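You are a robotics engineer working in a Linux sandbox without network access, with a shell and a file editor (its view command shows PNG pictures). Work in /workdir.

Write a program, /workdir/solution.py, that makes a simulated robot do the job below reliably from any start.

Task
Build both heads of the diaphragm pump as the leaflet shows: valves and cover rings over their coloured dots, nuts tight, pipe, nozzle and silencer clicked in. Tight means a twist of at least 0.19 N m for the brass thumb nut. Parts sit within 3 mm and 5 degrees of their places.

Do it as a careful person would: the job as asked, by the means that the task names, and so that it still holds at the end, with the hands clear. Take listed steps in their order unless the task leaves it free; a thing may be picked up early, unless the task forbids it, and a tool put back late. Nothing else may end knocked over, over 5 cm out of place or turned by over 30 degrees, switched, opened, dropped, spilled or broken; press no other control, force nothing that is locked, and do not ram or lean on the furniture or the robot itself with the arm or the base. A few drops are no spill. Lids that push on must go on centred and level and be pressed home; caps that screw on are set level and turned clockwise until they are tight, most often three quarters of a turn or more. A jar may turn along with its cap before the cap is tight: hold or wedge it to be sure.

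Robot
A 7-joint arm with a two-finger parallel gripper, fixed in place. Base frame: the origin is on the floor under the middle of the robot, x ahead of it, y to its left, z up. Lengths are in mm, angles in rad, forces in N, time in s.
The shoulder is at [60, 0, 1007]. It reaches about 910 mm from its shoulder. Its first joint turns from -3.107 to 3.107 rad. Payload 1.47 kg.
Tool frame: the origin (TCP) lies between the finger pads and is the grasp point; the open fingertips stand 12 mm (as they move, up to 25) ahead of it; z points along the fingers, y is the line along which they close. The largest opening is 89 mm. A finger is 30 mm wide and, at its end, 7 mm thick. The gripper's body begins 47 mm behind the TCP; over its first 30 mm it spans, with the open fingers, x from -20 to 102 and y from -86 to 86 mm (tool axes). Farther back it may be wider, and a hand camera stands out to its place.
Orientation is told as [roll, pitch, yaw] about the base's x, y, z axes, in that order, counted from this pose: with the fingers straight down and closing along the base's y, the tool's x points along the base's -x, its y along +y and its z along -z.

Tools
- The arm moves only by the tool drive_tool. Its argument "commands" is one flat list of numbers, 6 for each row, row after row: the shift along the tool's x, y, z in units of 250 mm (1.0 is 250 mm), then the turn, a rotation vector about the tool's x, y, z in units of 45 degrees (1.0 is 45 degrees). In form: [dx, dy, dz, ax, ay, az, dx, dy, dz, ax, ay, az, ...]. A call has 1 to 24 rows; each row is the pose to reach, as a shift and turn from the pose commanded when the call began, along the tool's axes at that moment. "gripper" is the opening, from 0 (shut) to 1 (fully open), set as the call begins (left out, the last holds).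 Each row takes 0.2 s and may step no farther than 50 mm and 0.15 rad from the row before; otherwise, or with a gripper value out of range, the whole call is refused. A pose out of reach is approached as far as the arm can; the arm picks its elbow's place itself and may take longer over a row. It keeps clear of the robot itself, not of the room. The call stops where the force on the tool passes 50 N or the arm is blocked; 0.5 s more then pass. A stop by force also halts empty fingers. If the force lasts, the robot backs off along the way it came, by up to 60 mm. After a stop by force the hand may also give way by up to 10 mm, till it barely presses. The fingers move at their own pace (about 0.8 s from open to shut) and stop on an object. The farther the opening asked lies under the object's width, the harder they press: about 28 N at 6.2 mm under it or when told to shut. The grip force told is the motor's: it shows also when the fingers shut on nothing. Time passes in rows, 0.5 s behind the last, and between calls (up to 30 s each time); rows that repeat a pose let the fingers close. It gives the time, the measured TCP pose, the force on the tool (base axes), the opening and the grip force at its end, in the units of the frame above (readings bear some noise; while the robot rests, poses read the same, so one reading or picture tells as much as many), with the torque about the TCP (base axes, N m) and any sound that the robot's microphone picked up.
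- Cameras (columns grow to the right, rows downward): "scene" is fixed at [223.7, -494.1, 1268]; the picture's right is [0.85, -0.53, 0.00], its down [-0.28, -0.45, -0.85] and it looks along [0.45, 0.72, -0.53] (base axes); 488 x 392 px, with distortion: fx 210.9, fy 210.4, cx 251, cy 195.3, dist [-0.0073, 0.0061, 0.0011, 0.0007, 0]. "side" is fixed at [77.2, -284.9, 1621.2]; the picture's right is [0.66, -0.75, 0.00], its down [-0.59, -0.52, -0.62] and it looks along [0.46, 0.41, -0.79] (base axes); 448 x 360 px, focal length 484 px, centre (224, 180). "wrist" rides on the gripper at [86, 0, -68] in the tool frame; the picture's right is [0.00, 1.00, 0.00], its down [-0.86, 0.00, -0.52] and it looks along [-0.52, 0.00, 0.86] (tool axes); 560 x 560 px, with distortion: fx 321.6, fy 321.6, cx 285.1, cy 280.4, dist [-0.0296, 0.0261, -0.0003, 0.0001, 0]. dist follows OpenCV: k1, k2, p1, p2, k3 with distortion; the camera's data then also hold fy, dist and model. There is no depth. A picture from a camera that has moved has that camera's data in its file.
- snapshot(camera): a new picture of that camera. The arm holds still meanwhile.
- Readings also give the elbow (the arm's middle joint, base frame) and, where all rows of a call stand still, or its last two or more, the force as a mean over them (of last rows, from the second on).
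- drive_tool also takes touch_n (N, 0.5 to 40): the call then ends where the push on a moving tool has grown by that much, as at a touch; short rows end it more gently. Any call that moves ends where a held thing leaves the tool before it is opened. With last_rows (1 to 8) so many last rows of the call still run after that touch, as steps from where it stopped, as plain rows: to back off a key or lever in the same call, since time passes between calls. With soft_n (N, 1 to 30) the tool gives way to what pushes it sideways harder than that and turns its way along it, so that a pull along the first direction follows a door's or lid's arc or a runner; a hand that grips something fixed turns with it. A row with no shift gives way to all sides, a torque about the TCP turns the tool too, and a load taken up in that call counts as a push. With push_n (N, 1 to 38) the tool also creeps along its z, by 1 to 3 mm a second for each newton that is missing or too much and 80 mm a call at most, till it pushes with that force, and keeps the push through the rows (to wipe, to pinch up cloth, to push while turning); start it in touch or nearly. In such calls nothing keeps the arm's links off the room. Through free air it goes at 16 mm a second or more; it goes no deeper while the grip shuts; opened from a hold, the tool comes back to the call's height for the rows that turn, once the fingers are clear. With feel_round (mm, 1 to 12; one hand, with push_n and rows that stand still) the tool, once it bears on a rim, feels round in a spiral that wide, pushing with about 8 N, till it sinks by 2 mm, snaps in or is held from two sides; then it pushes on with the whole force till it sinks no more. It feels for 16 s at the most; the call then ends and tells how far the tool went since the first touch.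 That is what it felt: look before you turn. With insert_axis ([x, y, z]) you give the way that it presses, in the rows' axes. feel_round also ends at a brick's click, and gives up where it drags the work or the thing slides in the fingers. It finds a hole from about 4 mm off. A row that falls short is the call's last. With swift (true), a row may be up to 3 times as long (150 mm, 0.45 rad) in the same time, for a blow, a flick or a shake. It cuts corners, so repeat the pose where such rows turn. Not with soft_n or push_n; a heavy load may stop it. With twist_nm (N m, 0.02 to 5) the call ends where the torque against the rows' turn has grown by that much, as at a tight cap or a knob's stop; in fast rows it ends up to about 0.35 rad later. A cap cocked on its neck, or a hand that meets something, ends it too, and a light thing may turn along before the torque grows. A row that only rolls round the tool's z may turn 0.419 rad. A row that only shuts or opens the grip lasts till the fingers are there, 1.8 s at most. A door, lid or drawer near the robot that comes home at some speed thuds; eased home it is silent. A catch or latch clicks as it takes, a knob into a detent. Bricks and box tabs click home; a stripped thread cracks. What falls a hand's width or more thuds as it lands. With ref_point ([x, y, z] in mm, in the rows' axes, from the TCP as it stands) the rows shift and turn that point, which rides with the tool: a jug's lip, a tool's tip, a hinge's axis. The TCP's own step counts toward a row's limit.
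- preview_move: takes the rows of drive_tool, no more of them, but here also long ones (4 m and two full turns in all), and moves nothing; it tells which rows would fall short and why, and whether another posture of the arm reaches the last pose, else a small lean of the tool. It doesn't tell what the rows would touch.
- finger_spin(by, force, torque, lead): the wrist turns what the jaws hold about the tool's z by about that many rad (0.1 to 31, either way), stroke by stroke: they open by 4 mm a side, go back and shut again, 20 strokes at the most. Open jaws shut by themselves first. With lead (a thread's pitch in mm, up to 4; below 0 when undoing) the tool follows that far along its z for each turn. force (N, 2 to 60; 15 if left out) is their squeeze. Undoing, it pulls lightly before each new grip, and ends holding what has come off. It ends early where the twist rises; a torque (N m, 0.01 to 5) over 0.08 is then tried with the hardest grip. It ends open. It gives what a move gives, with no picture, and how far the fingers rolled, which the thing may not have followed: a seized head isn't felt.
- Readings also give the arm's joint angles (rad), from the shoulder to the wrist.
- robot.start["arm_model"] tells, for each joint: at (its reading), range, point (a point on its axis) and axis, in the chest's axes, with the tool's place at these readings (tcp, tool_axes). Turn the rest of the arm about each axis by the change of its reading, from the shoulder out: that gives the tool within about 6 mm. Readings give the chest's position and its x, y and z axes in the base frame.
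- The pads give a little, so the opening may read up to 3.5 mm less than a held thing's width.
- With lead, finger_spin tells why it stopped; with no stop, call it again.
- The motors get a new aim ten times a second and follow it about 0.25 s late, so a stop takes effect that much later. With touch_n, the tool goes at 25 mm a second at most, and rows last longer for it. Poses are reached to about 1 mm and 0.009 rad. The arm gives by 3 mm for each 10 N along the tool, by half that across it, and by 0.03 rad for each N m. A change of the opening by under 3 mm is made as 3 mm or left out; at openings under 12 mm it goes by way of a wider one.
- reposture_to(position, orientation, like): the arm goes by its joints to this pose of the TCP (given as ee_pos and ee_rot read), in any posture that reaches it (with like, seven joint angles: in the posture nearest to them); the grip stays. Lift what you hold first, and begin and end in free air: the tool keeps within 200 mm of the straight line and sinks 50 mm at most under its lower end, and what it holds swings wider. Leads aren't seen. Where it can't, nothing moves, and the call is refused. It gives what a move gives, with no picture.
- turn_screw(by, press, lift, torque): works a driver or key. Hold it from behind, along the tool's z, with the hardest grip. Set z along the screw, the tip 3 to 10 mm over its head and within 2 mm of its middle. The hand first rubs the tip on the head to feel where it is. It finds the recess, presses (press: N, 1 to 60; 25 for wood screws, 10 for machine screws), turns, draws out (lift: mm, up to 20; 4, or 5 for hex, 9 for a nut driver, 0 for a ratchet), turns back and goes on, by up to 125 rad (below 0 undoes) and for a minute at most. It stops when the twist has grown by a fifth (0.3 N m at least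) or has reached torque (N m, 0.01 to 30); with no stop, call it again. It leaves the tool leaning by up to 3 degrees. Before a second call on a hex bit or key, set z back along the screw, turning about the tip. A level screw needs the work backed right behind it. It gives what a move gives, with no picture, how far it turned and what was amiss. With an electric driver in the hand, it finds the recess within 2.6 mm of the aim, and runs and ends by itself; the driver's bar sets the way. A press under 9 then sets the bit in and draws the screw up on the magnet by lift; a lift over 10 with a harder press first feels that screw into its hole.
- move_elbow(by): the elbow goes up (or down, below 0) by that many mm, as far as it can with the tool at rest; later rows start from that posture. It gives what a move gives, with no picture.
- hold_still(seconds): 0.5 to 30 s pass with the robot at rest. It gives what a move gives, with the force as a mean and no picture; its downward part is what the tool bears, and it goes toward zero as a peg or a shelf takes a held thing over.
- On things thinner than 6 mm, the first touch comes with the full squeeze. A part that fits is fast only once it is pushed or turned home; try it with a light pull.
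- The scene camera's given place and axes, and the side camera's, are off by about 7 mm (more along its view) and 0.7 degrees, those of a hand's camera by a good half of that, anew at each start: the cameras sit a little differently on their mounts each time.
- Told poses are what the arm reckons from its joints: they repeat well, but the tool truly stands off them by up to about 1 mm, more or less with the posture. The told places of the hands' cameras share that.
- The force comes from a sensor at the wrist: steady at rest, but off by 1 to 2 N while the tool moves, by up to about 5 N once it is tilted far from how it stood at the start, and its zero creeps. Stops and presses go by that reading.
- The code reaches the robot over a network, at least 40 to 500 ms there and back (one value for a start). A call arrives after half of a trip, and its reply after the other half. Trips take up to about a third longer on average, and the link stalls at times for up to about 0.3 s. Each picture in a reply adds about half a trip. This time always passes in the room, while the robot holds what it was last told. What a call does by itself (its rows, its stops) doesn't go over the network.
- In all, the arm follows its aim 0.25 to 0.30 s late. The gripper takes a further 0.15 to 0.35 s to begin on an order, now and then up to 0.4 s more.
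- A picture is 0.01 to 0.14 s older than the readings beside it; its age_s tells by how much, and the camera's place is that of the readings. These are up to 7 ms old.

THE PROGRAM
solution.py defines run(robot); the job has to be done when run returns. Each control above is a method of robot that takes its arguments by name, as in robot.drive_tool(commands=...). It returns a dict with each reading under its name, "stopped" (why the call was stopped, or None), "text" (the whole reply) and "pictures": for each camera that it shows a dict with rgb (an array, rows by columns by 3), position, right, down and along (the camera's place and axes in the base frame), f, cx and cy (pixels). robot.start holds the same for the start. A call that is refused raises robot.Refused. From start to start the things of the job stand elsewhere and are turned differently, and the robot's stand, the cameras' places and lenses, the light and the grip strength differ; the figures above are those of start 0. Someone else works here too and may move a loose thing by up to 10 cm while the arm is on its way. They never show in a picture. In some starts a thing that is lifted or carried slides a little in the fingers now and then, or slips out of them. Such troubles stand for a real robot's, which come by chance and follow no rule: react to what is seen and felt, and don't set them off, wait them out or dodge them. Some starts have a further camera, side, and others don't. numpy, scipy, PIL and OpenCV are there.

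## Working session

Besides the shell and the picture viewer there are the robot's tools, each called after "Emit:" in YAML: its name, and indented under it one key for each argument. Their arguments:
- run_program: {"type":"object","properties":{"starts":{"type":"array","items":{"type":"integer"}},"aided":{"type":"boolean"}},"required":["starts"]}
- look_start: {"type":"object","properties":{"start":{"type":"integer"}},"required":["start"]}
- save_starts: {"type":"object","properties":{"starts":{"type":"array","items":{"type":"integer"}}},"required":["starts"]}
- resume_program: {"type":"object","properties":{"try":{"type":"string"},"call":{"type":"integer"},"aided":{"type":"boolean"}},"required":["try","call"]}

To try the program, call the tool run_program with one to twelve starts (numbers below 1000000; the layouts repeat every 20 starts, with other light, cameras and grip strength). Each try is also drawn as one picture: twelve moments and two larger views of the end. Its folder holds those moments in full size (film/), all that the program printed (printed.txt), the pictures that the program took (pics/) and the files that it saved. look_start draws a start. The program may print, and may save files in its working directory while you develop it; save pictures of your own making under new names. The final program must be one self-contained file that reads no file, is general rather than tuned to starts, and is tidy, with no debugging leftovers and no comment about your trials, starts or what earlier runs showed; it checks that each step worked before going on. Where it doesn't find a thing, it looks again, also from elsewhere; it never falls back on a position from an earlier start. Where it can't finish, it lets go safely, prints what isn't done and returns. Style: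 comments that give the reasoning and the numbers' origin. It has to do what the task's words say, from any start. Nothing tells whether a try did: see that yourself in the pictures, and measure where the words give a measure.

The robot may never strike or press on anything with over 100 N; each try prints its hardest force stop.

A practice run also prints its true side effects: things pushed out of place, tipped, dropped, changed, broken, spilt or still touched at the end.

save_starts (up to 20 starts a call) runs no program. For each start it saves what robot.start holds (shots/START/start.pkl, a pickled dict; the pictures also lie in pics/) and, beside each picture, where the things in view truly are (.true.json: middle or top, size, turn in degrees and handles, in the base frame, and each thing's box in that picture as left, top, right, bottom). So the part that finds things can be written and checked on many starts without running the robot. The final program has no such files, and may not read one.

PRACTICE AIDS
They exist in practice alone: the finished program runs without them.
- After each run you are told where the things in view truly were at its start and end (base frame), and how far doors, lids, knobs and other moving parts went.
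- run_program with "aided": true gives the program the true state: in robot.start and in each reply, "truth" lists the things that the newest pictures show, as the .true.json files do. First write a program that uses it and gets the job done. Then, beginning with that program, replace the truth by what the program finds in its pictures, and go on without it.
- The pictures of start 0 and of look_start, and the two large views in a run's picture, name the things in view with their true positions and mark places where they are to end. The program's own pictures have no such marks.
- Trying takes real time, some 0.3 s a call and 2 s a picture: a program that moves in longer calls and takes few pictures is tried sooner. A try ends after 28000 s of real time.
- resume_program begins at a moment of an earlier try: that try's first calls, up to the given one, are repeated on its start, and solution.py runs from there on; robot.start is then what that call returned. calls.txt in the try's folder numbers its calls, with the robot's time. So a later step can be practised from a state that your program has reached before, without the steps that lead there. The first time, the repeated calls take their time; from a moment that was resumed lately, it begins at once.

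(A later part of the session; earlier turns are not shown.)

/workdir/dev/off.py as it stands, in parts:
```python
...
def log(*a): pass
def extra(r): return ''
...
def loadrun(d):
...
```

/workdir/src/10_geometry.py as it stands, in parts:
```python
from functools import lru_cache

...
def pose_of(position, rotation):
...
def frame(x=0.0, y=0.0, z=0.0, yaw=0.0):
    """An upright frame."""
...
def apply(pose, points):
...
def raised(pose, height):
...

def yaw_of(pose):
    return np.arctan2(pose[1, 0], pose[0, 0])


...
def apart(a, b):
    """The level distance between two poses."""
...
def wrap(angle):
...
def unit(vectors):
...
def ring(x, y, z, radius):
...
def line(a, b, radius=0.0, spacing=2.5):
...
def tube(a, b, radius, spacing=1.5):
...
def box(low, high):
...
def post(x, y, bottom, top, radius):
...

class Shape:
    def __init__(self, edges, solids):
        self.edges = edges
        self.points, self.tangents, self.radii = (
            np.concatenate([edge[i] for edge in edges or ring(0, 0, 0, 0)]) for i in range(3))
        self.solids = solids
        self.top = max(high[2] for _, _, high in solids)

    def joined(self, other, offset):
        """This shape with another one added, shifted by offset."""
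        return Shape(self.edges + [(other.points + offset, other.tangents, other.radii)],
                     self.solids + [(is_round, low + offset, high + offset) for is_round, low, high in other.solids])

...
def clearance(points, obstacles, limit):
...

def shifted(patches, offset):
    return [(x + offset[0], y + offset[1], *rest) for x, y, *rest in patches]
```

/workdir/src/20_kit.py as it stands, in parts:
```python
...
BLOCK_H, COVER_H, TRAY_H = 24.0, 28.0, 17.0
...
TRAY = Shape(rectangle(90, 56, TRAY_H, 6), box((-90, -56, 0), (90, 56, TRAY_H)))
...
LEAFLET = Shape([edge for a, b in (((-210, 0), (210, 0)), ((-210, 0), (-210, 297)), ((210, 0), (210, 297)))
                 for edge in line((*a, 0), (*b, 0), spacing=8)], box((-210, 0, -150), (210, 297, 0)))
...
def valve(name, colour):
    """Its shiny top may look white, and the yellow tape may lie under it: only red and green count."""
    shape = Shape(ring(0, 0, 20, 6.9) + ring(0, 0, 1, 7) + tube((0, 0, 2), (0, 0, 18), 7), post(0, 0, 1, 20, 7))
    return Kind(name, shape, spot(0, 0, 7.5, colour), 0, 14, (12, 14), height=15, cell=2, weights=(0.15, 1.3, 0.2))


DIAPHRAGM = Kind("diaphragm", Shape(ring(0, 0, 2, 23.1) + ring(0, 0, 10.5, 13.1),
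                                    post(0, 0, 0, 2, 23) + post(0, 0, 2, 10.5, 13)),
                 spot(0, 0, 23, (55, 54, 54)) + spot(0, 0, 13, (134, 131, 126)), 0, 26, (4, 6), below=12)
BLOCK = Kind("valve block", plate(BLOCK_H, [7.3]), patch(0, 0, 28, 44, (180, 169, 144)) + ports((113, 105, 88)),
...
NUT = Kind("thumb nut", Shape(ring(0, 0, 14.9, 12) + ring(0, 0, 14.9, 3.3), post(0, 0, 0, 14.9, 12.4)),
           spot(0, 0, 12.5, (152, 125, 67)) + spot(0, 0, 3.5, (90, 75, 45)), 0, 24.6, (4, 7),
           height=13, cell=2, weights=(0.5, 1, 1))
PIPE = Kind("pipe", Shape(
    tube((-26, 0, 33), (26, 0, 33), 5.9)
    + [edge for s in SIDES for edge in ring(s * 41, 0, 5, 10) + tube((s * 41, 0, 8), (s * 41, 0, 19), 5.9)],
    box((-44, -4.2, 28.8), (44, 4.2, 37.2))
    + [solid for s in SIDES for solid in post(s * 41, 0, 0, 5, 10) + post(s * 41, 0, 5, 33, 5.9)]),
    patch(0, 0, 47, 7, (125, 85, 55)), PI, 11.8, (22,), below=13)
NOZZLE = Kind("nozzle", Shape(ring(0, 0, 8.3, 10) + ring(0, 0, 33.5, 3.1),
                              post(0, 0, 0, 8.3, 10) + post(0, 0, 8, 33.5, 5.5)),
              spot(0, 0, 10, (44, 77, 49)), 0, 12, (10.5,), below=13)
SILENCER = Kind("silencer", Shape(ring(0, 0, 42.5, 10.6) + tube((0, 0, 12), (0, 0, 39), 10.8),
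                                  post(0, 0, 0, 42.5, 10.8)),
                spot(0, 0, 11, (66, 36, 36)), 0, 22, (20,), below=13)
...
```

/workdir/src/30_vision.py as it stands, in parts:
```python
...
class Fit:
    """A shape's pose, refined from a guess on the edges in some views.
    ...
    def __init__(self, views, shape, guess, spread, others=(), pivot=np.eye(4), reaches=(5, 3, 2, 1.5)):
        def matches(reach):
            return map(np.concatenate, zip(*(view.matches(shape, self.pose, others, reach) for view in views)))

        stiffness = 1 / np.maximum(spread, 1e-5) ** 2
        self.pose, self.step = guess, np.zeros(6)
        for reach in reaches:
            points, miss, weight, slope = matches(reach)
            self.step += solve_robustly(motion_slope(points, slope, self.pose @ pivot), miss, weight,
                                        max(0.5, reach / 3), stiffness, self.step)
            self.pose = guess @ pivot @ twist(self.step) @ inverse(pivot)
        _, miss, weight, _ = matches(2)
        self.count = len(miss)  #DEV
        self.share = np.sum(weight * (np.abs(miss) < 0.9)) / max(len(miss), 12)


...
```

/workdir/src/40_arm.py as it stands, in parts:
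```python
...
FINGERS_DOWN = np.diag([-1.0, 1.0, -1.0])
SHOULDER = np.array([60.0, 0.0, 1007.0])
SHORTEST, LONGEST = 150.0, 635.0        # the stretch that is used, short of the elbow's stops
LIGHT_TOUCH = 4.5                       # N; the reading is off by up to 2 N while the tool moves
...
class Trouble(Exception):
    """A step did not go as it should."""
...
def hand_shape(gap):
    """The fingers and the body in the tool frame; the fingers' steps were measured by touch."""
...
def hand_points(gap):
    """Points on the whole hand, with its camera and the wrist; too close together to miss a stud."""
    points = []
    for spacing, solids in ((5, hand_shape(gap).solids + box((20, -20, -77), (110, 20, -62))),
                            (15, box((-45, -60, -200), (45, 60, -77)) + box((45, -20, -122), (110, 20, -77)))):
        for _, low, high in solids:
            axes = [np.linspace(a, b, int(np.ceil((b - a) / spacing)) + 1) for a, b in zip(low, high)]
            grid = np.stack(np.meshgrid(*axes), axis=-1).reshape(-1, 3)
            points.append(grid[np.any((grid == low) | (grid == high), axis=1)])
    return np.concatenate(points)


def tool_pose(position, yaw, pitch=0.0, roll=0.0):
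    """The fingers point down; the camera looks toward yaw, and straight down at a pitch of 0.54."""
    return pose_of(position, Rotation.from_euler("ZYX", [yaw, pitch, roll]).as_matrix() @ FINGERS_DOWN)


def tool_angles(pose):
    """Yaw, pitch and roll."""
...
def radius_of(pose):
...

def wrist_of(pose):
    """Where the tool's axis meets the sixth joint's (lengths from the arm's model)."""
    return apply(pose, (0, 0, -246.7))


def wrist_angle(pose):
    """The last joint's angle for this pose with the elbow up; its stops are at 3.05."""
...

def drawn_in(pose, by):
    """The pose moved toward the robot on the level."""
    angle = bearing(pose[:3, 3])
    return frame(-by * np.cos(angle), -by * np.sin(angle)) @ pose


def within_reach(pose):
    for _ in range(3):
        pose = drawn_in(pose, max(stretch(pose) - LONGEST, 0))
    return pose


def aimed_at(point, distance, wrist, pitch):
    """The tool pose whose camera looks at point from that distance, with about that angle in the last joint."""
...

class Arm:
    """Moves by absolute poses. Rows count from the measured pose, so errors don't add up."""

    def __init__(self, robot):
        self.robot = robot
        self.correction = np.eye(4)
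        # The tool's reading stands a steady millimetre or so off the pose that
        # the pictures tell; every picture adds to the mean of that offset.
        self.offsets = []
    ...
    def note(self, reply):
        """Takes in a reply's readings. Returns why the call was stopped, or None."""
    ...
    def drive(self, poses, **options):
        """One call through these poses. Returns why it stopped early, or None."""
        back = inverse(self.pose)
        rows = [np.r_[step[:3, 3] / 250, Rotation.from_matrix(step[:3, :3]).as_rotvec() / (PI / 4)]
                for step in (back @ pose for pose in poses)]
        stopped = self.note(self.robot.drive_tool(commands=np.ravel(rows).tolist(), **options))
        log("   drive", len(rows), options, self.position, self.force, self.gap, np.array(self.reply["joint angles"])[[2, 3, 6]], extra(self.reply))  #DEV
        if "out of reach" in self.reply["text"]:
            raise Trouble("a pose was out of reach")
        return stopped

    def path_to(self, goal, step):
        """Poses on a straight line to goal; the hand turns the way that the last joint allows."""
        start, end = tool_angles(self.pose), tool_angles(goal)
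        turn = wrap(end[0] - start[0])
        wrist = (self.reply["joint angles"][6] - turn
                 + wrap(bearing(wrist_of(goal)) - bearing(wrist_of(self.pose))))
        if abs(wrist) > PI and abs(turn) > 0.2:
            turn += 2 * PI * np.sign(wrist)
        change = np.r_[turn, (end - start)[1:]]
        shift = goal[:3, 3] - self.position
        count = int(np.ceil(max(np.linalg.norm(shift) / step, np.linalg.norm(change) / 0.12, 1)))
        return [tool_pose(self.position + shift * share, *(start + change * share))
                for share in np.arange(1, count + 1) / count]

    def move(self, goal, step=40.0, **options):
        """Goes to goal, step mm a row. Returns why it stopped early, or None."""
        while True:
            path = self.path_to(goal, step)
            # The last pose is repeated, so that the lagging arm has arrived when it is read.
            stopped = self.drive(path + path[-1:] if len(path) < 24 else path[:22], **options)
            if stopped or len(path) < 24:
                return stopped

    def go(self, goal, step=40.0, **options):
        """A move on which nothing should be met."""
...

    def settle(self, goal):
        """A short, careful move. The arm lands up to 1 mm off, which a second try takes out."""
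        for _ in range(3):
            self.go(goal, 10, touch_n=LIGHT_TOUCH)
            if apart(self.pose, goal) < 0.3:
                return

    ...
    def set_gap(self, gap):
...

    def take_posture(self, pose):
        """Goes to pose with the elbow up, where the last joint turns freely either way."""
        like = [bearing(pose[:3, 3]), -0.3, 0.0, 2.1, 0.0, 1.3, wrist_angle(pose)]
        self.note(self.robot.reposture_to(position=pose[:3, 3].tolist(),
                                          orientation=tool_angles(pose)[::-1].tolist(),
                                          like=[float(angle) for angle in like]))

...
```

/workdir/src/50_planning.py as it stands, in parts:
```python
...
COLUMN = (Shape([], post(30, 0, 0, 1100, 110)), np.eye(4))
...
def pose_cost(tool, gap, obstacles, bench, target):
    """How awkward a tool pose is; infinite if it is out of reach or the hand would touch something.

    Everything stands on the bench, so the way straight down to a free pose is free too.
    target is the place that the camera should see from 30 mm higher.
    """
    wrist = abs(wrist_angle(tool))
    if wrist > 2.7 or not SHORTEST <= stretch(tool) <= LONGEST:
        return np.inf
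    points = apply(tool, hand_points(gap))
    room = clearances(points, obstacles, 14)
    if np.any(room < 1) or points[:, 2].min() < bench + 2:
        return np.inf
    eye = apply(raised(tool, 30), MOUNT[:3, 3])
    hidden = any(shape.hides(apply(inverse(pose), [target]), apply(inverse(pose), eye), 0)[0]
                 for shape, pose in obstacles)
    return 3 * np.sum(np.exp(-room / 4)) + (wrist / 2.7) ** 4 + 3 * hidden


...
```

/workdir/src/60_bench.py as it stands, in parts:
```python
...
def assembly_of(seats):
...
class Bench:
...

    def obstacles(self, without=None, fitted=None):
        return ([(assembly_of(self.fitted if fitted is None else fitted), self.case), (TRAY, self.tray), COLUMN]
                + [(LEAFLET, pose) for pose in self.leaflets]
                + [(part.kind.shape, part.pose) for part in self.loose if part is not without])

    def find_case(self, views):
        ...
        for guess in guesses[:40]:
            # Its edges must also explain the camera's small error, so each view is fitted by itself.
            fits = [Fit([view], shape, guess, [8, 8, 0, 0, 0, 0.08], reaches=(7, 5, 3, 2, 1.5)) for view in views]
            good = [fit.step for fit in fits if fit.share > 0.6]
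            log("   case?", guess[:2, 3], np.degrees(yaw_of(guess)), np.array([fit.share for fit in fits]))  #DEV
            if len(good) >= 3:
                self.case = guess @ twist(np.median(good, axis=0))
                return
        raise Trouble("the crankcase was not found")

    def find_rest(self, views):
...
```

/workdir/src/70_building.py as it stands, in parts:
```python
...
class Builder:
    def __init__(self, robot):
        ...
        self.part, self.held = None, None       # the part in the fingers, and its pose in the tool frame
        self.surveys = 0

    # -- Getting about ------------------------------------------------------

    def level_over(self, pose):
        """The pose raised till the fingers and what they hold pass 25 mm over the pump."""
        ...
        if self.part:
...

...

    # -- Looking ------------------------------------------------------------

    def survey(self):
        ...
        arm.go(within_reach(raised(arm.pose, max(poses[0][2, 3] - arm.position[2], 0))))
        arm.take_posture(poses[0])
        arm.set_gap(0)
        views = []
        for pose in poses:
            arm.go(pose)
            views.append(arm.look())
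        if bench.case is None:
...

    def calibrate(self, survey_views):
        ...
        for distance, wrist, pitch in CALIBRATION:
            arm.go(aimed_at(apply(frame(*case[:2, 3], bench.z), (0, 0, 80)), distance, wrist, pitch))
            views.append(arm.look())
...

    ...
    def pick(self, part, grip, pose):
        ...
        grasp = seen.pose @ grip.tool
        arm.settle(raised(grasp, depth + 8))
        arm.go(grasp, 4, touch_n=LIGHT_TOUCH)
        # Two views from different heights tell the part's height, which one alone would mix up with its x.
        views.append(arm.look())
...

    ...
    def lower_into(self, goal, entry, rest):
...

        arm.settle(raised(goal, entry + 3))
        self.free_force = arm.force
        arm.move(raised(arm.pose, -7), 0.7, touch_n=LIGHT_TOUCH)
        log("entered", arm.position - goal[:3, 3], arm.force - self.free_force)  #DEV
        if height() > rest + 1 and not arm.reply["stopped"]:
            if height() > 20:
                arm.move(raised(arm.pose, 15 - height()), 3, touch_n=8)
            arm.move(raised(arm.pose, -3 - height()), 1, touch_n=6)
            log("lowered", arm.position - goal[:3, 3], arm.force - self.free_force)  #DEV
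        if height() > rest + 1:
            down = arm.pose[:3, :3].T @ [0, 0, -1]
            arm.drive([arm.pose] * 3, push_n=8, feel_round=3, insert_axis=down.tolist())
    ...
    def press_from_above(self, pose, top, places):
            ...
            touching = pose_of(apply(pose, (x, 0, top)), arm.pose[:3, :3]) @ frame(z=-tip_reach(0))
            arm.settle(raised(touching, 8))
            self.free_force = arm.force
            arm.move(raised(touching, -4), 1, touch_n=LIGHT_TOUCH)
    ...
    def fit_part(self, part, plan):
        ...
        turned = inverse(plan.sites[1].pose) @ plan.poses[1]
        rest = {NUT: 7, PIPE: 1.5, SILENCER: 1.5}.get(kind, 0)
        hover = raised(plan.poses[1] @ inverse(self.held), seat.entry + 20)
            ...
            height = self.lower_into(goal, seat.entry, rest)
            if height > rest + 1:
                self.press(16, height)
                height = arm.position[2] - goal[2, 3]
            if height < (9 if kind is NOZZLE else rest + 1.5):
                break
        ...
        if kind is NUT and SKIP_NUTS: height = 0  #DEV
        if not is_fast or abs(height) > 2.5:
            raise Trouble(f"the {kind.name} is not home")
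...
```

View /workdir/tmp/a.png

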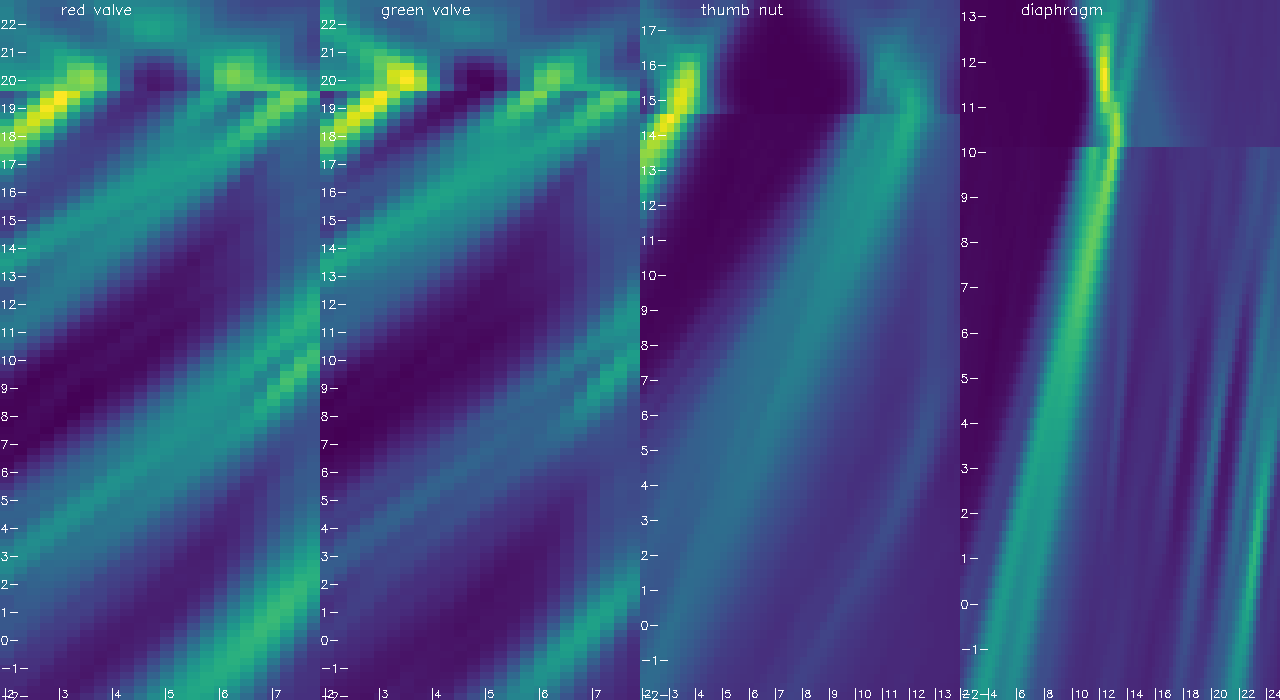

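```bash
cd /workdir; grep -B4 -A3 "50 N\|force on the tool passed\|stopped in row" runs/016_start69/log.txt | cut -c1-220 | head -30; cp -r src tmp/src_v1; python3 - <<'E'
s=open('src/40_arm.py').read()
a=s.index('def wrist_of(pose)'); b=s.index('def drawn_in')
s=s[:a]+'''def angle_about(axis, start, end):
    return np.arctan2(axis @ np.cross(start, end), start @ end)


def posture(pose):
    """The joint angles for a tool pose with the elbow straight up, and the stretch of the two long links.

    Lengths and bends are from the arm's model. The forearm ends 76 mm off the
    tool's axis, on a side that depends on its own direction, hence the rounds.
    """
    upper_arm, forearm = 297.7, 351.2
    fingers, wrist = pose[:3, 2], apply(pose, (0, 0, -246.7)) - SHOULDER
    ahead = unit(wrist * [1, 1, 0])
    for _ in range(5):
        outward = unit(ahead - (ahead @ fingers) * fingers)
        end = wrist - 76 * outward
        stretch, turn = np.linalg.norm(end), np.arctan2(end[1], end[0])
        at_shoulder, at_wrist = (np.arccos(np.clip((a * a + stretch ** 2 - b * b) / (2 * a * stretch), -1, 1))
                                 for a, b in ((upper_arm, forearm), (forearm, upper_arm)))
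        slope = np.arccos(end[2] / stretch)
        upper, lower = slope - at_shoulder - 0.177, slope + at_wrist + 0.2225
        ahead = np.array([np.sin(lower) * np.cos(turn), np.sin(lower) * np.sin(turn), np.cos(lower)])
    roll = angle_about(ahead, np.array([-np.sin(turn), np.cos(turn), 0]), np.cross(ahead, fingers))
    return np.array([turn, upper, 0, lower - upper, roll, np.arccos(ahead @ fingers),
                     angle_about(fingers, outward, pose[:3, 0])]), stretch


'''+s[b:]
s=s.replace("max(stretch(pose) - LONGEST, 0)","max(posture(pose)[1] - LONGEST, 0)")
a=s.index('    def path_to'); b=s.index('    def move(self')
s=s[:a]+s[b:]
s=s.replace('''class Arm:''','''def path_between(start, goal, step, turn_step=0.12):
    """Poses on a straight line up to goal; the hand turns the way that the last joint allows."""
    angles = tool_angles(start)
    change, shift = tool_angles(goal) - angles, goal[:3, 3] - start[:3, 3]
    joints = posture(goal)[0] - posture(start)[0]
    change[0] = joints[0] - joints[6] + wrap(change[0] - joints[0] + joints[6])
    count = int(np.ceil(max(np.linalg.norm(shift) / step, np.linalg.norm(change) / turn_step, 1)))
    return [tool_pose(start[:3, 3] + shift * share, *(angles + change * share))
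            for share in np.arange(1, count + 1) / count]


class Arm:''')
s=s.replace("path = self.path_to(goal, step)","path = path_between(self.pose, goal, step)")
a=s.index('    def settle'); b=s.index('    def shift')
s=s[:a]+'''    def come_down(self, goal, heights):
        """Steps down to goal by way of these heights over it.

        The joints lag by up to 1 mm, always alike while they keep their
        direction, so each step takes out what the one before has left.
        """
        for height in (*heights, 0):
            self.go(raised(goal, height), 4, touch_n=LIGHT_TOUCH)
            log("    down", height, self.position - raised(goal, height)[:3, 3])  #DEV

'''+s[b:]
a=s.index('    def take_posture')
s=s[:a]+'''    def swing(self, goal):
        """Goes to goal by the joints. Rows would let the elbow drift sideways and down."""
        stopped = self.note(self.robot.reposture_to(
            position=goal[:3, 3].tolist(), orientation=tool_angles(goal)[::-1].tolist(), like=posture(goal)[0].tolist()))
        log("   swing", self.position, self.position - goal[:3, 3], self.gap, np.array(self.reply["joint angles"]) - posture(goal)[0], self.reply["clock"], extra(self.reply))  #DEV
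        if stopped:
            raise Trouble(f"a move was stopped: {stopped}")

    def glide(self, goal):
        """Swings to goal in legs so short that they stay within about 6 mm of the straight line."""
        if np.abs(self.pose - goal).max() > 0.05:
            for pose in path_between(self.pose, goal, 120, 0.9):
                self.swing(pose)
'''
s=s.replace('''self.position, self.force, self.gap, np.array(self.reply["joint angles"])[[2, 3, 6]]''','''self.position, self.position - poses[-1][:3, 3], self.force, self.gap, np.array(self.reply["joint angles"])[[2, 3, 6]]''')
s=s.replace('''        if np.abs(self.pose - goal).max() > 0.05:
            for pose in path_between(self.pose, goal, 120, 0.9):
                self.swing(pose)
''','''        for pose in path_between(self.pose, goal, 120, 0.9):
            self.swing(pose)
''')
open('src/40_arm.py','w').write(s)

s=open('src/50_planning.py').read()
s=s.replace('''    wrist = abs(wrist_angle(tool))
    if wrist > 2.7 or not SHORTEST <= stretch(tool) <= LONGEST:
''','''    joints, stretch = posture(tool)
    # The last joint stops at 3.05; the wrist locks where the one before it is straight.
    wrist = abs(joints[6])
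    if wrist > 2.7 or joints[5] < 0.3 or not SHORTEST <= stretch <= LONGEST:
''')
open('src/50_planning.py','w').write(s)

s=open('src/10_geometry.py').read()
s=s.replace('''def yaw_of''','''def at_height(pose, z):
    return raised(pose, z - pose[2, 3])


def yaw_of''')
open('src/10_geometry.py','w').write(s)

s=open('src/20_kit.py').read()
s=s.replace('''    shape = Shape(ring(0, 0, 20, 6.9) + ring(0, 0, 1, 7) + tube((0, 0, 2), (0, 0, 18), 7), post(0, 0, 1, 20, 7))''',
'''    shape = Shape([edge for z, radius in ((20, 3.55), (20, 6.25), (19, 7), (9.6, 7), (0.4, 7)) for edge in ring(0, 0, z, radius)]
                  + tube((0, 0, 2), (0, 0, 18), 7), post(0, 0, 0.4, 19, 7) + post(0, 0, 19, 20, 6.25))'''.replace("(9.6, 7), ","(10.5, 7), (8.8, 7), "))
s=s.replace('''Shape(ring(0, 0, 2, 23.1) + ring(0, 0, 10.5, 13.1),
                                    post(0, 0, 0, 2, 23) + post(0, 0, 2, 10.5, 13)),''','''Shape(ring(0, 0, 2, 23.1) + ring(0, 0, 10.6, 13.1) + ring(0, 0, 11.6, 12.2),
                                    post(0, 0, 0, 2, 23) + post(0, 0, 2, 10.6, 13) + post(0, 0, 10.6, 11.6, 12.2)),''')
s=s.replace("0, 26, (4, 6), below=12)","0, 26, (3.5,), below=12)")
open('src/20_kit.py','w').write(s)

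s=open('src/60_bench.py').read()
a=s.index("            # Its edges must also"); b=s.index('        raise Trouble("the crankcase was not found")')
s=s[:a]+'''            # Its edges must also explain the camera's small error, so each view is fitted by itself.
            fits = [Fit([view], shape, guess, [8, 8, 0, 0, 0, 0.08], reaches=(7, 5, 3, 2, 1.5)) for view in views]
            best = max(fits, key=lambda fit: fit.share * min(fit.count / 200, 1))
            shares = [Fit([view], shape, best.pose, [4, 4, 0, 0, 0, 0.02]).share for view in views]
            log("   case?", guess[:2, 3], np.degrees(yaw_of(guess)), np.array(shares))  #DEV
            if sum(share > 0.6 for share in shares) >= 3:
                self.case = best.pose
                return
'''+s[b:]
open('src/60_bench.py','w').write(s)
s=open('src/30_vision.py').read()
s=s.replace("self.count = len(miss)  #DEV","self.count = len(miss)")
open('src/30_vision.py','w').write(s)

s=open('src/70_building.py').read()
a=s.index('    def level_over'); b=s.index('    # -- Looking')
s=s[:a]+'''    def clear_height(self, pose, obstacles):
        """The tool's height, from this pose upward, at which the hand and its part pass 18 mm clear of things.

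        An empty hand keeps over the pump. A part is carried low, so that it wouldn't fall
        far, but higher than any loose part, since those may have been moved.
        """
        points = apply(pose, hand_points(round(self.arm.gap)))
        floor = assembly_of(self.bench.fitted).top + 20
        if self.part:
            points = np.vstack([points, apply(pose @ self.held, self.part.kind.shape.skin)])
            floor = COVER_H + 10
        lift = max(self.bench.z + floor - points[:, 2].min(), 0)
        while clearance(points + (0, 0, lift), obstacles, 18) < 18:
            lift += 15
        return pose[2, 3] + lift

    def rise(self):
        arm = self.arm
        height = self.clear_height(arm.pose, self.bench.things())
        if height > arm.position[2] + 1:
            arm.go(within_reach(at_height(arm.pose, height)), 25)

    def travel(self, goal, gap=None):
        """Up, across and gently down to goal. The way bends toward the robot where the leaflet is in it."""
        arm, things = self.arm, self.bench.things()
        self.rise()
        if gap:
            arm.set_gap(gap)
        level = arm.position[2] if self.part else self.clear_height(at_height(arm.pose, 0), things)
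        corners = [at_height(pose, level) for pose in (arm.pose, goal)]
        leaflets = [(LEAFLET, pose) for pose in self.bench.leaflets]
        if any(clearance(apply(pose, hand_points(round(arm.gap))), leaflets, 15) < 15
               for pose in path_between(*corners, 30)[:-1]):
            corners[1:1] = [drawn_in(pose, max(radius_of(pose) - 480, 0)) for pose in corners]
        for last, corner in zip(corners, corners[1:]):
            for pose in path_between(last, corner, 15):
                height = self.clear_height(at_height(pose, level), things)
                if height > level + 1:
                    if apart(arm.pose, last) > 5 or np.abs(arm.pose - last)[:3, :3].max() > 0.05:
                        arm.glide(within_reach(at_height(last, level)))
                    arm.go(within_reach(at_height(last, height)), 25)
                last, level = pose, max(level, height)
            arm.glide(within_reach(at_height(corner, level)))
        arm.go(goal, 20, touch_n=LIGHT_TOUCH + 1.5)

'''+s[b:]
s=s.replace('''        arm.take_posture(poses[0])
        arm.set_gap(0)
        views = []
        for pose in poses:
            arm.go(pose)
''','''        arm.set_gap(0)
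        views = []
        for pose in poses:
            arm.swing(pose)
''')
s=s.replace('''            arm.go(aimed_at(apply(frame(*case''','''            arm.glide(aimed_at(apply(frame(*case''')
s=s.replace('''        arm.settle(raised(grasp, depth + 8))
        arm.go(grasp, 4, touch_n=LIGHT_TOUCH)
''','''        arm.come_down(grasp, (depth + 14, depth + 4))
''')
s=s.replace("        arm.settle(raised(goal, entry + 3))\n","        arm.come_down(raised(goal, entry + 3), (9, 4))\n")
s=s.replace("            arm.settle(raised(touching, 8))\n","            arm.come_down(raised(touching, 6), (6,))\n")
s=s.replace('''        if height() > rest + 1 and not arm.reply["stopped"]:''','''        if not arm.reply["stopped"]:''')
s=s.replace("arm.move(raised(arm.pose, -3 - height()), 1, touch_n=6)","arm.move(raised(arm.pose, rest - 4 - height()), 1, touch_n=6)")
s=s.replace('''        if height() > rest + 1:
            down''','''        if height() > rest + 2:
            down''')
s=s.replace("rest = {NUT: 7, PIPE: 1.5, SILENCER: 1.5}","rest = {NUT: 5.5, PIPE: 1, SILENCER: 1}")
s=s.replace("            if height > rest + 1:\n                self.press","            if height > rest + 2:\n                self.press")
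s=s.replace("else rest + 1.5):","else rest + 2):")
s=s.replace("        if not is_fast or abs(height) > 2.5:","        if not is_fast or abs(height) > (5 if kind is PIPE else 2.5):")
s=s.replace("        self.surveys = 0\n","        self.surveys, self.free_force = 0, np.zeros(3)\n")
open('src/70_building.py','w').write(s)

s=open('src/60_bench.py').read()
s=s.replace('''    def obstacles(self, without=None, fitted=None):
        return ([(assembly_of(self.fitted if fitted is None else fitted), self.case), (TRAY, self.tray), COLUMN]
                + [(LEAFLET, pose) for pose in self.leaflets]
                + [(part.kind.shape, part.pose) for part in self.loose if part is not without])
''','''    def things(self, without=None, fitted=None):
        """The shapes and poses of all that the hand can pass over."""
        things = ([(assembly_of(self.fitted if fitted is None else fitted), self.case), (TRAY, self.tray)]
                  + [(part.kind.shape, part.pose) for part in self.loose if part is not without])
        return [(shape, pose) for shape, pose in things if pose is not None]

    def obstacles(self, without=None, fitted=None):
        return self.things(without, fitted) + [(LEAFLET, pose) for pose in self.leaflets] + [COLUMN]
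''')
open('src/60_bench.py','w').write(s)

s=open('src/10_geometry.py').read()
s=s.replace('''    def joined(self''','''    @cached_property
    def skin(self):
        """Points on the solids, 5 mm apart at the most."""
        return np.concatenate([surface(*solid, 5) for solid in self.solids])

    def joined(self''')
s=s.replace("from functools import lru_cache","from functools import cached_property, lru_cache")
s=s.replace('''class Shape:''','''def surface(is_round, low, high, spacing):
    axes = [np.linspace(a, b, int(np.ceil((b - a) / spacing)) + 1) for a, b in zip(low, high)]
    grid = np.stack(np.meshgrid(*axes), axis=-1).reshape(-1, 3)
    grid = grid[np.any((grid == low) | (grid == high), axis=1)]
    if is_round:
        middle = (low + high)[:2] / 2
        out = grid[:, :2] - middle
        grid[:, :2] = middle + unit(out) * np.abs(out).max(axis=1, keepdims=True)
    return grid


class Shape:''')
open('src/10_geometry.py','w').write(s)
s=open('src/40_arm.py').read()
a=s.index('    points = []\n    for spacing'); b=s.index('def tool_pose')
s=s[:a]+'''    near = hand_shape(gap).solids + box((20, -20, -77), (110, 20, -62))
    far = box((-45, -60, -200), (45, 60, -77)) + box((45, -20, -122), (110, 20, -77))
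    return np.concatenate([surface(*solid, 5) for solid in near] + [surface(*solid, 15) for solid in far])


'''+s[b:]
open('src/40_arm.py','w').write(s)
s=open('src/20_kit.py').read()
s=s.replace("post(0, 0, 0, 2, 23) + post(0, 0, 2, 10.6, 13)","post(0, 0, -12, 0, 4) + post(0, 0, 0, 2, 23) + post(0, 0, 2, 10.6, 13)")
s=s.replace("post(s * 41, 0, 0, 5, 10) + post(s * 41, 0, 5, 33, 5.9)","post(s * 41, 0, 0, 5, 10) + post(s * 41, 0, -13, 33, 5.9)")
s=s.replace("post(0, 0, 0, 8.3, 10) + post(0, 0, 8, 33.5, 5.5)","post(0, 0, 0, 8.3, 10) + post(0, 0, -13, 33.5, 5.5)")
s=s.replace("post(0, 0, 0, 42.5, 10.8)","post(0, 0, 0, 42.5, 10.8) + post(0, 0, -13, 0, 6)")
open('src/20_kit.py','w').write(s)
E
cat > tmp/j.py <<'E'
import sys; sys.path.insert(0,'/workdir/dev')
from off import *
import time
rec=loadrun('016_start61')
for i,(n,kw,o) in enumerate(rec):
    if 'joint angles' in o and abs(o['joint angles'][2])<0.03:
        p=pose_of(o['ee_pos'],Rotation.from_euler('xyz',o['ee_rot']).as_matrix()@FINGERS_DOWN); t=time.time(); q=posture(p)
        if i%4==0: print(i,np.array(o['joint angles']),q[0]-o['joint angles'],round(q[1]),round((time.time()-t)*1e3,2))
E
python3 tmp/j.py | head; dev/build.sh
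```

```text
[67]    drive 2 {'touch_n': 4.5} [498.96 117.85 832.2 ] [ 0.2 -0.1 -0.5] 25.6 [-2.09  2.28  0.28] 
[68]    drive 2 {'touch_n': 4.5} [498.96 117.75 832.1 ] [ 0.1 -0.1 -0.3] 25.6 [-2.09  2.29  0.28] 
[69]    drive 11 {'touch_n': 4.5} [498.76 117.85 825.3 ] [2.5 0.5 0.2] 25.6 [-2.1   2.29  0.29] 
[69] entered [0.09 0.15 8.32] [2.4 0.6 0.5]
[70]    drive 13 {'touch_n': 6} [499.06 118.35 816.9 ] [ 0.6  0.2 -0.1] 25.6 [-2.15  2.29  0.32] stopped in row 12: TOUCH
[70] lowered [ 0.39  0.65 -0.08] [0.5 0.3 0.2]
[71]    drive 1 {'gripper': 0.3595505617977528} [497.96 117.35 816.7 ] [0. 0. 0.] 32.1 [-2.15  2.29  0.31] 
[72]    drive 6 {} [498.26 117.95 861.5 ] [ 0.3 -0.1 -0.4] 32.1 [-2.    2.27  0.19] 
--
[139] guide [ 0.09 -0.03  0.    0.    0.   -0.01] 0.79 250
[140]    drive 3 {'touch_n': 4.5} [498.72   8.32 833.02] [ 0.2 -0.4 -0.8] 23.9 [-1.    2.33 -0.41] 
[141]    drive 2 {'touch_n': 4.5} [497.52   8.52 834.12] [ 0.5 -0.2 -0.7] 23.9 [-1.01  2.33 -0.4 ] 
[142]    drive 2 {'touch_n': 4.5} [497.62   8.42 834.02] [ 0.4 -0.1 -1. ] 23.9 [-1.    2.33 -0.41] 
[143]    drive 11 {'touch_n': 4.5} [498.42   7.52 827.62] [ 0.3 -0.6  0.3] 23.9 [-0.99  2.34 -0.43] stopped in row 11: TOUCH
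[143] entered [ 0.47 -0.72  9.12] [-0.1 -0.5  1.3]
[144]    drive 3 {'push_n': 8, 'feel_round': 3, 'insert_axis': [-0.0068298619184849465, 0.0005543246684107379, 0.9999765225795737]} [499.12   9.52 818.82] [0.  0.9 1. ] 0.0 [-0.95  2.34 -0.39] the tool went since the fir
[144] felt [1.17 1.28 0.32] [-0.4  1.   2. ]
[145]    drive 1 {'gripper': 0.3595505617977528} [498.82   8.52 818.62] [ 0.5 -0.5 -0.5] 32.1 [-0.96  2.34 -0.39] 
[146]    drive 6 {} [499.32   7.62 863.82] [ 0.1  0.3 -0.3] 32.1 [-1.03  2.31 -0.24] 
--
[171] pump [ 0.3  -0.11  0.08  0.    0.   -0.07] 0.8 444
[171] guide [ 0.09  0.11  0.    0.    0.   -0.14] 0.795 235
[172]    drive 3 {'touch_n': 4.5} [497.78   7.62 885.2 ] [-0.2 -0.1 -1.9] 56.0 [-0.61  2.14 -0.02] 
[173]    drive 2 {'touch_n': 4.5} [497.08   8.62 884.9 ] [ 0.1  0.2 -1.7] 56.0 [-0.61  2.14 -0.04] 
[174]    drive 11 {'touch_n': 4.5} [497.68   7.82 881.  ] [ 1.5 -2.6 -1.3] 56.0 [-0.61  2.15 -0.04] stopped in row 9: TOUCH
[174] entered [ 0.75 -0.94 61.01] [ 1.4 -2.8  0.4]
[175]    drive 3 {'push_n': 8, 'feel_round': 3, 'insert_axis': [0.13842680331808788, 0.0009110674353436236, 0.9903722482376329]} [497.78   6.92 819.3 ] [1.8 2.7 3.8] 56.0 [-0.54  2.19 -0.08] the tool went since the first
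[175] felt [ 0.85 -1.84 -0.69] [1.7 2.5 5.5]
--
[207]    drive 2 {'touch_n': 4.5} [498.16 118.53 890.8 ] [ 0.2  0.2 -1.3] 56.0 [-0.26  2.08  0.21] 
8 [ 0.92 -0.57  0.01  2.29 -0.52  1.58  1.87] [ 0.01  0.   -0.01 -0.   -0.    0.    0.  ] 384 0.23
```

```bash
cd /workdir; grep -n "stopped in row" runs/016_start69/log.txt | grep -v TOUCH | cut -c1-250
```

```text
147:[144]    drive 3 {'push_n': 8, 'feel_round': 3, 'insert_axis': [-0.0068298619184849465, 0.0005543246684107379, 0.9999765225795737]} [499.12   9.52 818.82] [0.  0.9 1. ] 0.0 [-0.95  2.34 -0.39] the tool went since the first touch: [0.6, 1.8, 0.2] 
248:[239]    drive 3 {'push_n': 8, 'feel_round': 3, 'insert_axis': [-0.03652544832601178, 0.003147976721847296, 0.9993277649836129]} [496.38  19.75 840.43] [-0.1  0.1  0.3] 14.0 [-0.19  2.39  0.03] the tool went since the first touch: [-1.4, -2.4, 0.
280:[269]    drive 3 {'push_n': 8, 'feel_round': 3, 'insert_axis': [-0.04338929454468222, 0.005551692747462117, 0.9990428158124921]} [500.45 130.91 839.29] [ 0.2  0.  -0.1] 13.6 [-0.04  2.29  0.33] the tool went since the first touch: [-1.3, -0.6, -7
313:[299]    drive 3 {'push_n': 8, 'feel_round': 3, 'insert_axis': [-0.030960717950683635, 0.0021182797004255915, 0.9995183574277609]} [500.66 104.54 839.19] [ 0.3 -0.3  0. ] 14.0 [-0.22  2.28 -1.4 ] the tool went since the first touch: [-1.1, -0.1, 
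513:[494]    drive 3 {'push_n': 8, 'feel_round': 3, 'insert_axis': [0.00875739784726797, 0.00639959666287672, 0.9999411748425491]} [534.82   6.79 875.99] [0.3 0.  0.6] 24.4 [-0.1   2.15  0.01] the tool went since the first touch: [-0.9, -0.6, -3.1] |
545:[524]    drive 3 {'push_n': 8, 'feel_round': 3, 'insert_axis': [0.011787332156773234, -0.0024691187412824458, 0.9999274784969495]} [463.45   8.03 876.7 ] [0.5 0.2 0. ] 24.8 [-0.05  2.42  0.05] the tool went since the first touch: [-0.4, 0.0, -0.1
605:[580]    drive 3 {'push_n': 8, 'feel_round': 3, 'insert_axis': [-0.02190710940584588, -0.003757246103779031, 0.9997529503128241]} [502.19  62.93 886.74] [-1.2 -0.1 -0.1] 12.0 [ 0.01  2.26 -1.43] the tool went since the first touch: [1.2, -1.8, -1
```

Emit:
run_program:
  starts: [78,72,66,76]

```text
start 78: the program ran to its end; ended at 1554 s after 939 calls; force stops 0; side effects: none; picture: runs/017_start78/film.png
truly, at the start (base frame, mm): pump crankcase middle [671.0, 311.0, 784.0], turned -46.0 degrees; black diaphragm middle [474.0, 555.0, 736.0], turned -45.0 degrees; cream valve block middle [664.0, 83.0, 732.0], turned -23.0 degrees; green check valve middle [277.0, 439.0, 730.0], turned 127.0 degrees; red check valve middle [577.0, 379.0, 730.0], turned 68.0 degrees; blue head cover middle [794.0, 38.0, 734.0], turned -45.0 degrees; black diaphragm middle [520.0, 510.0, 736.0], turned -45.0 degrees; cream valve block middle [504.0, 222.0, 732.0], turned 61.0 degrees; green check valve middle [431.0, 286.0, 730.0], turned -118.0 degrees; red check valve middle [243.0, 412.0, 730.0], turned -53.0 degrees; silver head cover middle [816.0, 255.0, 734.0], turned -32.0 degrees; brass thumb nut middle [408.0, 346.0, 727.0], turned -57.0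 degrees; brass thumb nut middle [292.0, 485.0, 727.0], turned -41.0 degrees; brass thumb nut middle [644.0, 484.0, 727.0], turned -81.0 degrees; brass thumb nut middle [384.0, 567.0, 727.0], turned -122.0 degrees; copper bridge pipe middle [494.0, 457.0, 751.0], turned -45.0 degrees
truly, at the end (base frame, mm): pump crankcase middle [671.0, 311.0, 784.0], turned -46.0 degrees; black diaphragm middle [673.0, 236.0, 785.0], turned -76.0 degrees; cream valve block middle [673.0, 236.0, 798.0], turned -47.0 degrees; green check valve middle [587.0, 326.0, 811.0], turned 17.0 degrees; red check valve middle [607.0, 306.0, 811.0], turned -17.0 degrees; blue head cover middle [597.0, 315.0, 824.0], turned -46.0 degrees; black diaphragm middle [597.0, 316.0, 785.0], turned -61.0 degrees; cream valve block middle [597.0, 316.0, 798.0], turned 134.0 degrees; green check valve middle [663.0, 246.0, 811.0], turned -104.0 degrees; red check valve middle [683.0, 226.0, 811.0], turned -153.0 degrees; silver head cover middle [673.0, 236.0, 824.0], turned -46.0 degrees; brass thumb nut middle [571.0, 291.0, 851.0], turned -74.0 degrees; brass thumb nut middle [648.0, 212.0, 851.0], turned -88.0 degrees; brass thumb nut middle [699.0, 261.0, 851.0], turned -52.0 degrees; brass thumb nut middle [623.0, 341.0, 851.0], turned 162.0 degrees; copper bridge pipe middle [635.0, 276.0, 852.0], turned 134.0 degrees

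start 72: the program ran to its end; ended at 721 s after 453 calls; force stops 0; side effects: none; picture: runs/017_start72/film.png
truly, at the start (base frame, mm): pump crankcase middle [580.0, 37.0, 784.0], turned 78.0 degrees; black diaphragm middle [661.0, 318.0, 736.0], turned -108.0 degrees; cream valve block middle [401.0, -135.0, 732.0], turned 129.0 degrees; green check valve middle [540.0, 430.0, 730.0], turned 128.0 degrees; red check valve middle [497.0, 231.0, 730.0], turned -128.0 degrees; blue head cover middle [623.0, -213.0, 734.0], turned -102.0 degrees; black diaphragm middle [641.0, 257.0, 736.0], turned -108.0 degrees; cream valve block middle [446.0, -241.0, 732.0], turned -69.0 degrees; green check valve middle [704.0, 411.0, 730.0], turned -156.0 degrees; red check valve middle [414.0, 256.0, 730.0], turned -170.0 degrees; silver head cover middle [545.0, -129.0, 734.0], turned -90.0 degrees; brass thumb nut middle [802.0, 308.0, 727.0], turned -3.0 degrees; brass thumb nut middle [496.0, 429.0, 727.0], turned 86.0 degrees; brass thumb nut middle [450.0, 214.0, 727.0], turned 109.0 degrees; brass thumb nut middle [398.0, 306.0, 727.0], turned -163.0 degrees; copper bridge pipe middle [583.0, 255.0, 751.0], turned -108.0 degrees
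truly, at the end (base frame, mm): pump crankcase middle [580.0, 37.0, 784.0], turned 78.0 degrees; black diaphragm middle [617.0, -27.0, 785.0], turned -117.0 degrees; cream valve block middle [617.0, -27.0, 798.0], turned 77.0 degrees; green check valve middle [637.0, 67.0, 811.0], turned -170.0 degrees; red check valve middle [621.0, -13.0, 811.0], turned -169.0 degrees; blue head cover middle [623.0, -213.0, 734.0], turned -102.0 degrees; black diaphragm middle [640.0, 81.0, 785.0], turned -87.0 degrees; cream valve block middle [640.0, 80.0, 798.0], turned -103.0 degrees; green check valve middle [536.0, 296.0, 727.0], turned -37.0 degrees; red check valve middle [644.0, 94.0, 811.0], turned 88.0 degrees; silver head cover middle [545.0, -129.0, 734.0], turned -90.0 degrees; brass thumb nut middle [802.0, 308.0, 727.0], turned -3.0 degrees; brass thumb nut middle [496.0, 429.0, 727.0], turned 86.0 degrees; brass thumb nut middle [450.0, 214.0, 727.0], turned 109.0 degrees; brass thumb nut middle [398.0, 306.0, 727.0], turned -163.0 degrees; copper bridge pipe middle [583.0, 255.0, 751.0], turned -108.0 degrees
Trouble: a move was stopped: the held thing left the tool; the commanded pose is now the measured one. Looking again.
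Trouble: the green valve is no longer where it was seen. Looking again.
Trouble: the green valve is no longer where it was seen. Looking again.
Not done: the green valve at x = -69, y = 0 on the crankcase
Not done: the blue cover at x = -55, y = 0 on the crankcase
Not done: the silver cover at x = 55, y = 0 on the crankcase
Not done: the thumb nut at x = -55, y = -36 on the crankcase
Not done: the thumb nut at x = -55, y = 36 on the crankcase
Not done: the thumb nut at x = 55, y = -36 on the crankcase
Not done: the thumb nut at x = 55, y = 36 on the crankcase
Not done: the pipe at x = 0, y = 0 on the crankcase
Not done: the nozzle at x = -69, y = 0 on the crankcase
Not done: the silencer at x = 69, y = 0 on the crankcase

start 66: the program ran to its end; ended at 1378 s after 955 calls; force stops 0; side effects: none; picture: runs/017_start66/film.png
truly, at the start (base frame, mm): pump crankcase middle [602.0, -78.0, 784.0], turned -1.0 degrees; black diaphragm middle [640.0, 266.0, 736.0], turned -96.0 degrees; cream valve block middle [449.0, -204.0, 732.0], turned -82.0 degrees; green check valve middle [482.0, 88.0, 730.0], turned -125.0 degrees; red check valve middle [552.0, 333.0, 730.0], turned -22.0 degrees; blue head cover middle [621.0, -314.0, 734.0], turned -98.0 degrees; black diaphragm middle [633.0, 202.0, 736.0], turned -96.0 degrees; cream valve block middle [444.0, -331.0, 732.0], turned 147.0 degrees; green check valve middle [408.0, -41.0, 730.0], turned 148.0 degrees; red check valve middle [479.0, -61.0, 730.0], turned -149.0 degrees; silver head cover middle [620.0, -233.0, 734.0], turned -85.0 degrees; brass thumb nut middle [473.0, 35.0, 727.0], turned 125.0 degrees; brass thumb nut middle [538.0, -239.0, 727.0], turned -81.0 degrees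; brass thumb nut middle [435.0, -106.0, 727.0], turned -175.0 degrees; brass thumb nut middle [408.0, 102.0, 727.0], turned -119.0 degrees; copper bridge pipe middle [576.0, 189.0, 751.0], turned -96.0 degrees
truly, at the end (base frame, mm): pump crankcase middle [602.0, -78.0, 784.0], turned -1.0 degrees; black diaphragm middle [656.0, -129.0, 785.0], turned 161.0 degrees; cream valve block middle [546.0, -128.0, 798.0], turned 1.0 degrees; green check valve middle [642.0, -128.0, 811.0], turned 82.0 degrees; blue head cover middle [546.0, -127.0, 824.0], turned -1.0 degrees; black diaphragm middle [546.0, -127.0, 785.0], turned -167.0 degrees; cream valve block middle [656.0, -129.0, 798.0], turned 179.0 degrees; green check valve middle [532.0, -127.0, 811.0], turned 147.0 degrees; red check valve middle [560.0, -127.0, 811.0], turned 10.0 degrees; silver head cover middle [655.0, -128.0, 824.0], turned -1.0 degrees; brass thumb nut middle [546.0, -92.0, 851.0], turned 110.0 degrees; brass thumb nut middle [656.0, -164.0, 851.0], turned -6.0 degrees; brass thumb nut middle [546.0, -163.0, 851.0], turned 122.0 degrees; brass thumb nut middle [656.0, -93.0, 851.0], turned -149.0 degrees; copper bridge pipe middle [601.0, -128.0, 852.0], turned 179.0 degrees; green inlet nozzle middle [532.0, -127.0, 848.0], turned -104.0 degrees

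start 76: the program ran to its end; ended at 116 s after 84 calls; force stops 0; side effects: none; picture: runs/017_start76/film.png
truly, at the start (base frame, mm): pump crankcase middle [552.0, 10.0, 784.0], turned 162.0 degrees; black diaphragm middle [678.0, 307.0, 736.0], turned -90.0 degrees; cream valve block middle [466.0, -158.0, 732.0], turned -86.0 degrees; green check valve middle [595.0, 371.0, 730.0], turned -6.0 degrees; red check valve middle [483.0, 223.0, 730.0], turned -96.0 degrees; blue head cover middle [552.0, -282.0, 734.0], turned -101.0 degrees; black diaphragm middle [678.0, 243.0, 736.0], turned -90.0 degrees; cream valve block middle [745.0, -68.0, 732.0], turned -16.0 degrees; green check valve middle [528.0, 224.0, 730.0], turned 109.0 degrees; red check valve middle [412.0, 170.0, 730.0], turned -71.0 degrees; silver head cover middle [669.0, -189.0, 734.0], turned -88.0 degrees; brass thumb nut middle [837.0, 309.0, 727.0], turned -78.0 degrees; brass thumb nut middle [751.0, 370.0, 727.0], turned 140.0 degrees; brass thumb nut middle [487.0, 354.0, 727.0], turned 37.0 degrees; brass thumb nut middle [740.0, 20.0, 727.0], turned -180.0 degrees; copper bridge pipe middle [623.0, 224.0, 751.0], turned -90.0 degrees
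truly, at the end (base frame, mm): pump crankcase middle [552.0, 10.0, 784.0], turned 162.0 degrees; black diaphragm middle [678.0, 307.0, 736.0], turned -90.0 degrees; cream valve block middle [466.0, -158.0, 732.0], turned -86.0 degrees; green check valve middle [595.0, 371.0, 730.0], turned -6.0 degrees; red check valve middle [483.0, 223.0, 730.0], turned -96.0 degrees; blue head cover middle [552.0, -282.0, 734.0], turned -101.0 degrees; black diaphragm middle [678.0, 243.0, 736.0], turned -90.0 degrees; cream valve block middle [745.0, -68.0, 732.0], turned -16.0 degrees; green check valve middle [528.0, 224.0, 730.0], turned 109.0 degrees; red check valve middle [412.0, 170.0, 730.0], turned -71.0 degrees; silver head cover middle [669.0, -189.0, 734.0], turned -88.0 degrees; brass thumb nut middle [837.0, 309.0, 727.0], turned -78.0 degrees; brass thumb nut middle [751.0, 370.0, 727.0], turned 140.0 degrees; brass thumb nut middle [487.0, 354.0, 727.0], turned 37.0 degrees; brass thumb nut middle [740.0, 20.0, 727.0], turned -180.0 degrees; copper bridge pipe middle [623.0, 224.0, 751.0], turned -90.0 degrees
Trouble: the crankcase was not found. Looking again.
Trouble: the crankcase was not found. Looking again.
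Trouble: the crankcase was not found. Looking again.
Not done: the diaphragm at x = -55, y = 0 on the crankcase
Not done: the diaphragm at x = 55, y = 0 on the crankcase
Not done: the valve block at x = -55, y = 0 on the crankcase
Not done: the valve block at x = 55, y = 0 on the crankcase
Not done: the green valve at x = -69, y = 0 on the crankcase
Not done: the red valve at x = -41, y = 0 on the crankcase
Not done: the green valve at x = 41, y = 0 on the crankcase
Not done: the red valve at x = 69, y = 0 on the crankcase
Not done: the blue cover at x = -55, y = 0 on the crankcase
Not done: the silver cover at x = 55, y = 0 on the crankcase
Not done: the thumb nut at x = -55, y = -36 on the crankcase
Not done: the thumb nut at x = -55, y = 36 on the crankcase
Not done: the thumb nut at x = 55, y = -36 on the crankcase
Not done: the thumb nut at x = 55, y = 36 on the crankcase
Not done: the pipe at x = 0, y = 0 on the crankcase
Not done: the nozzle at x = -69, y = 0 on the crankcase
Not done: the silencer at x = 69, y = 0 on the crankcase
```

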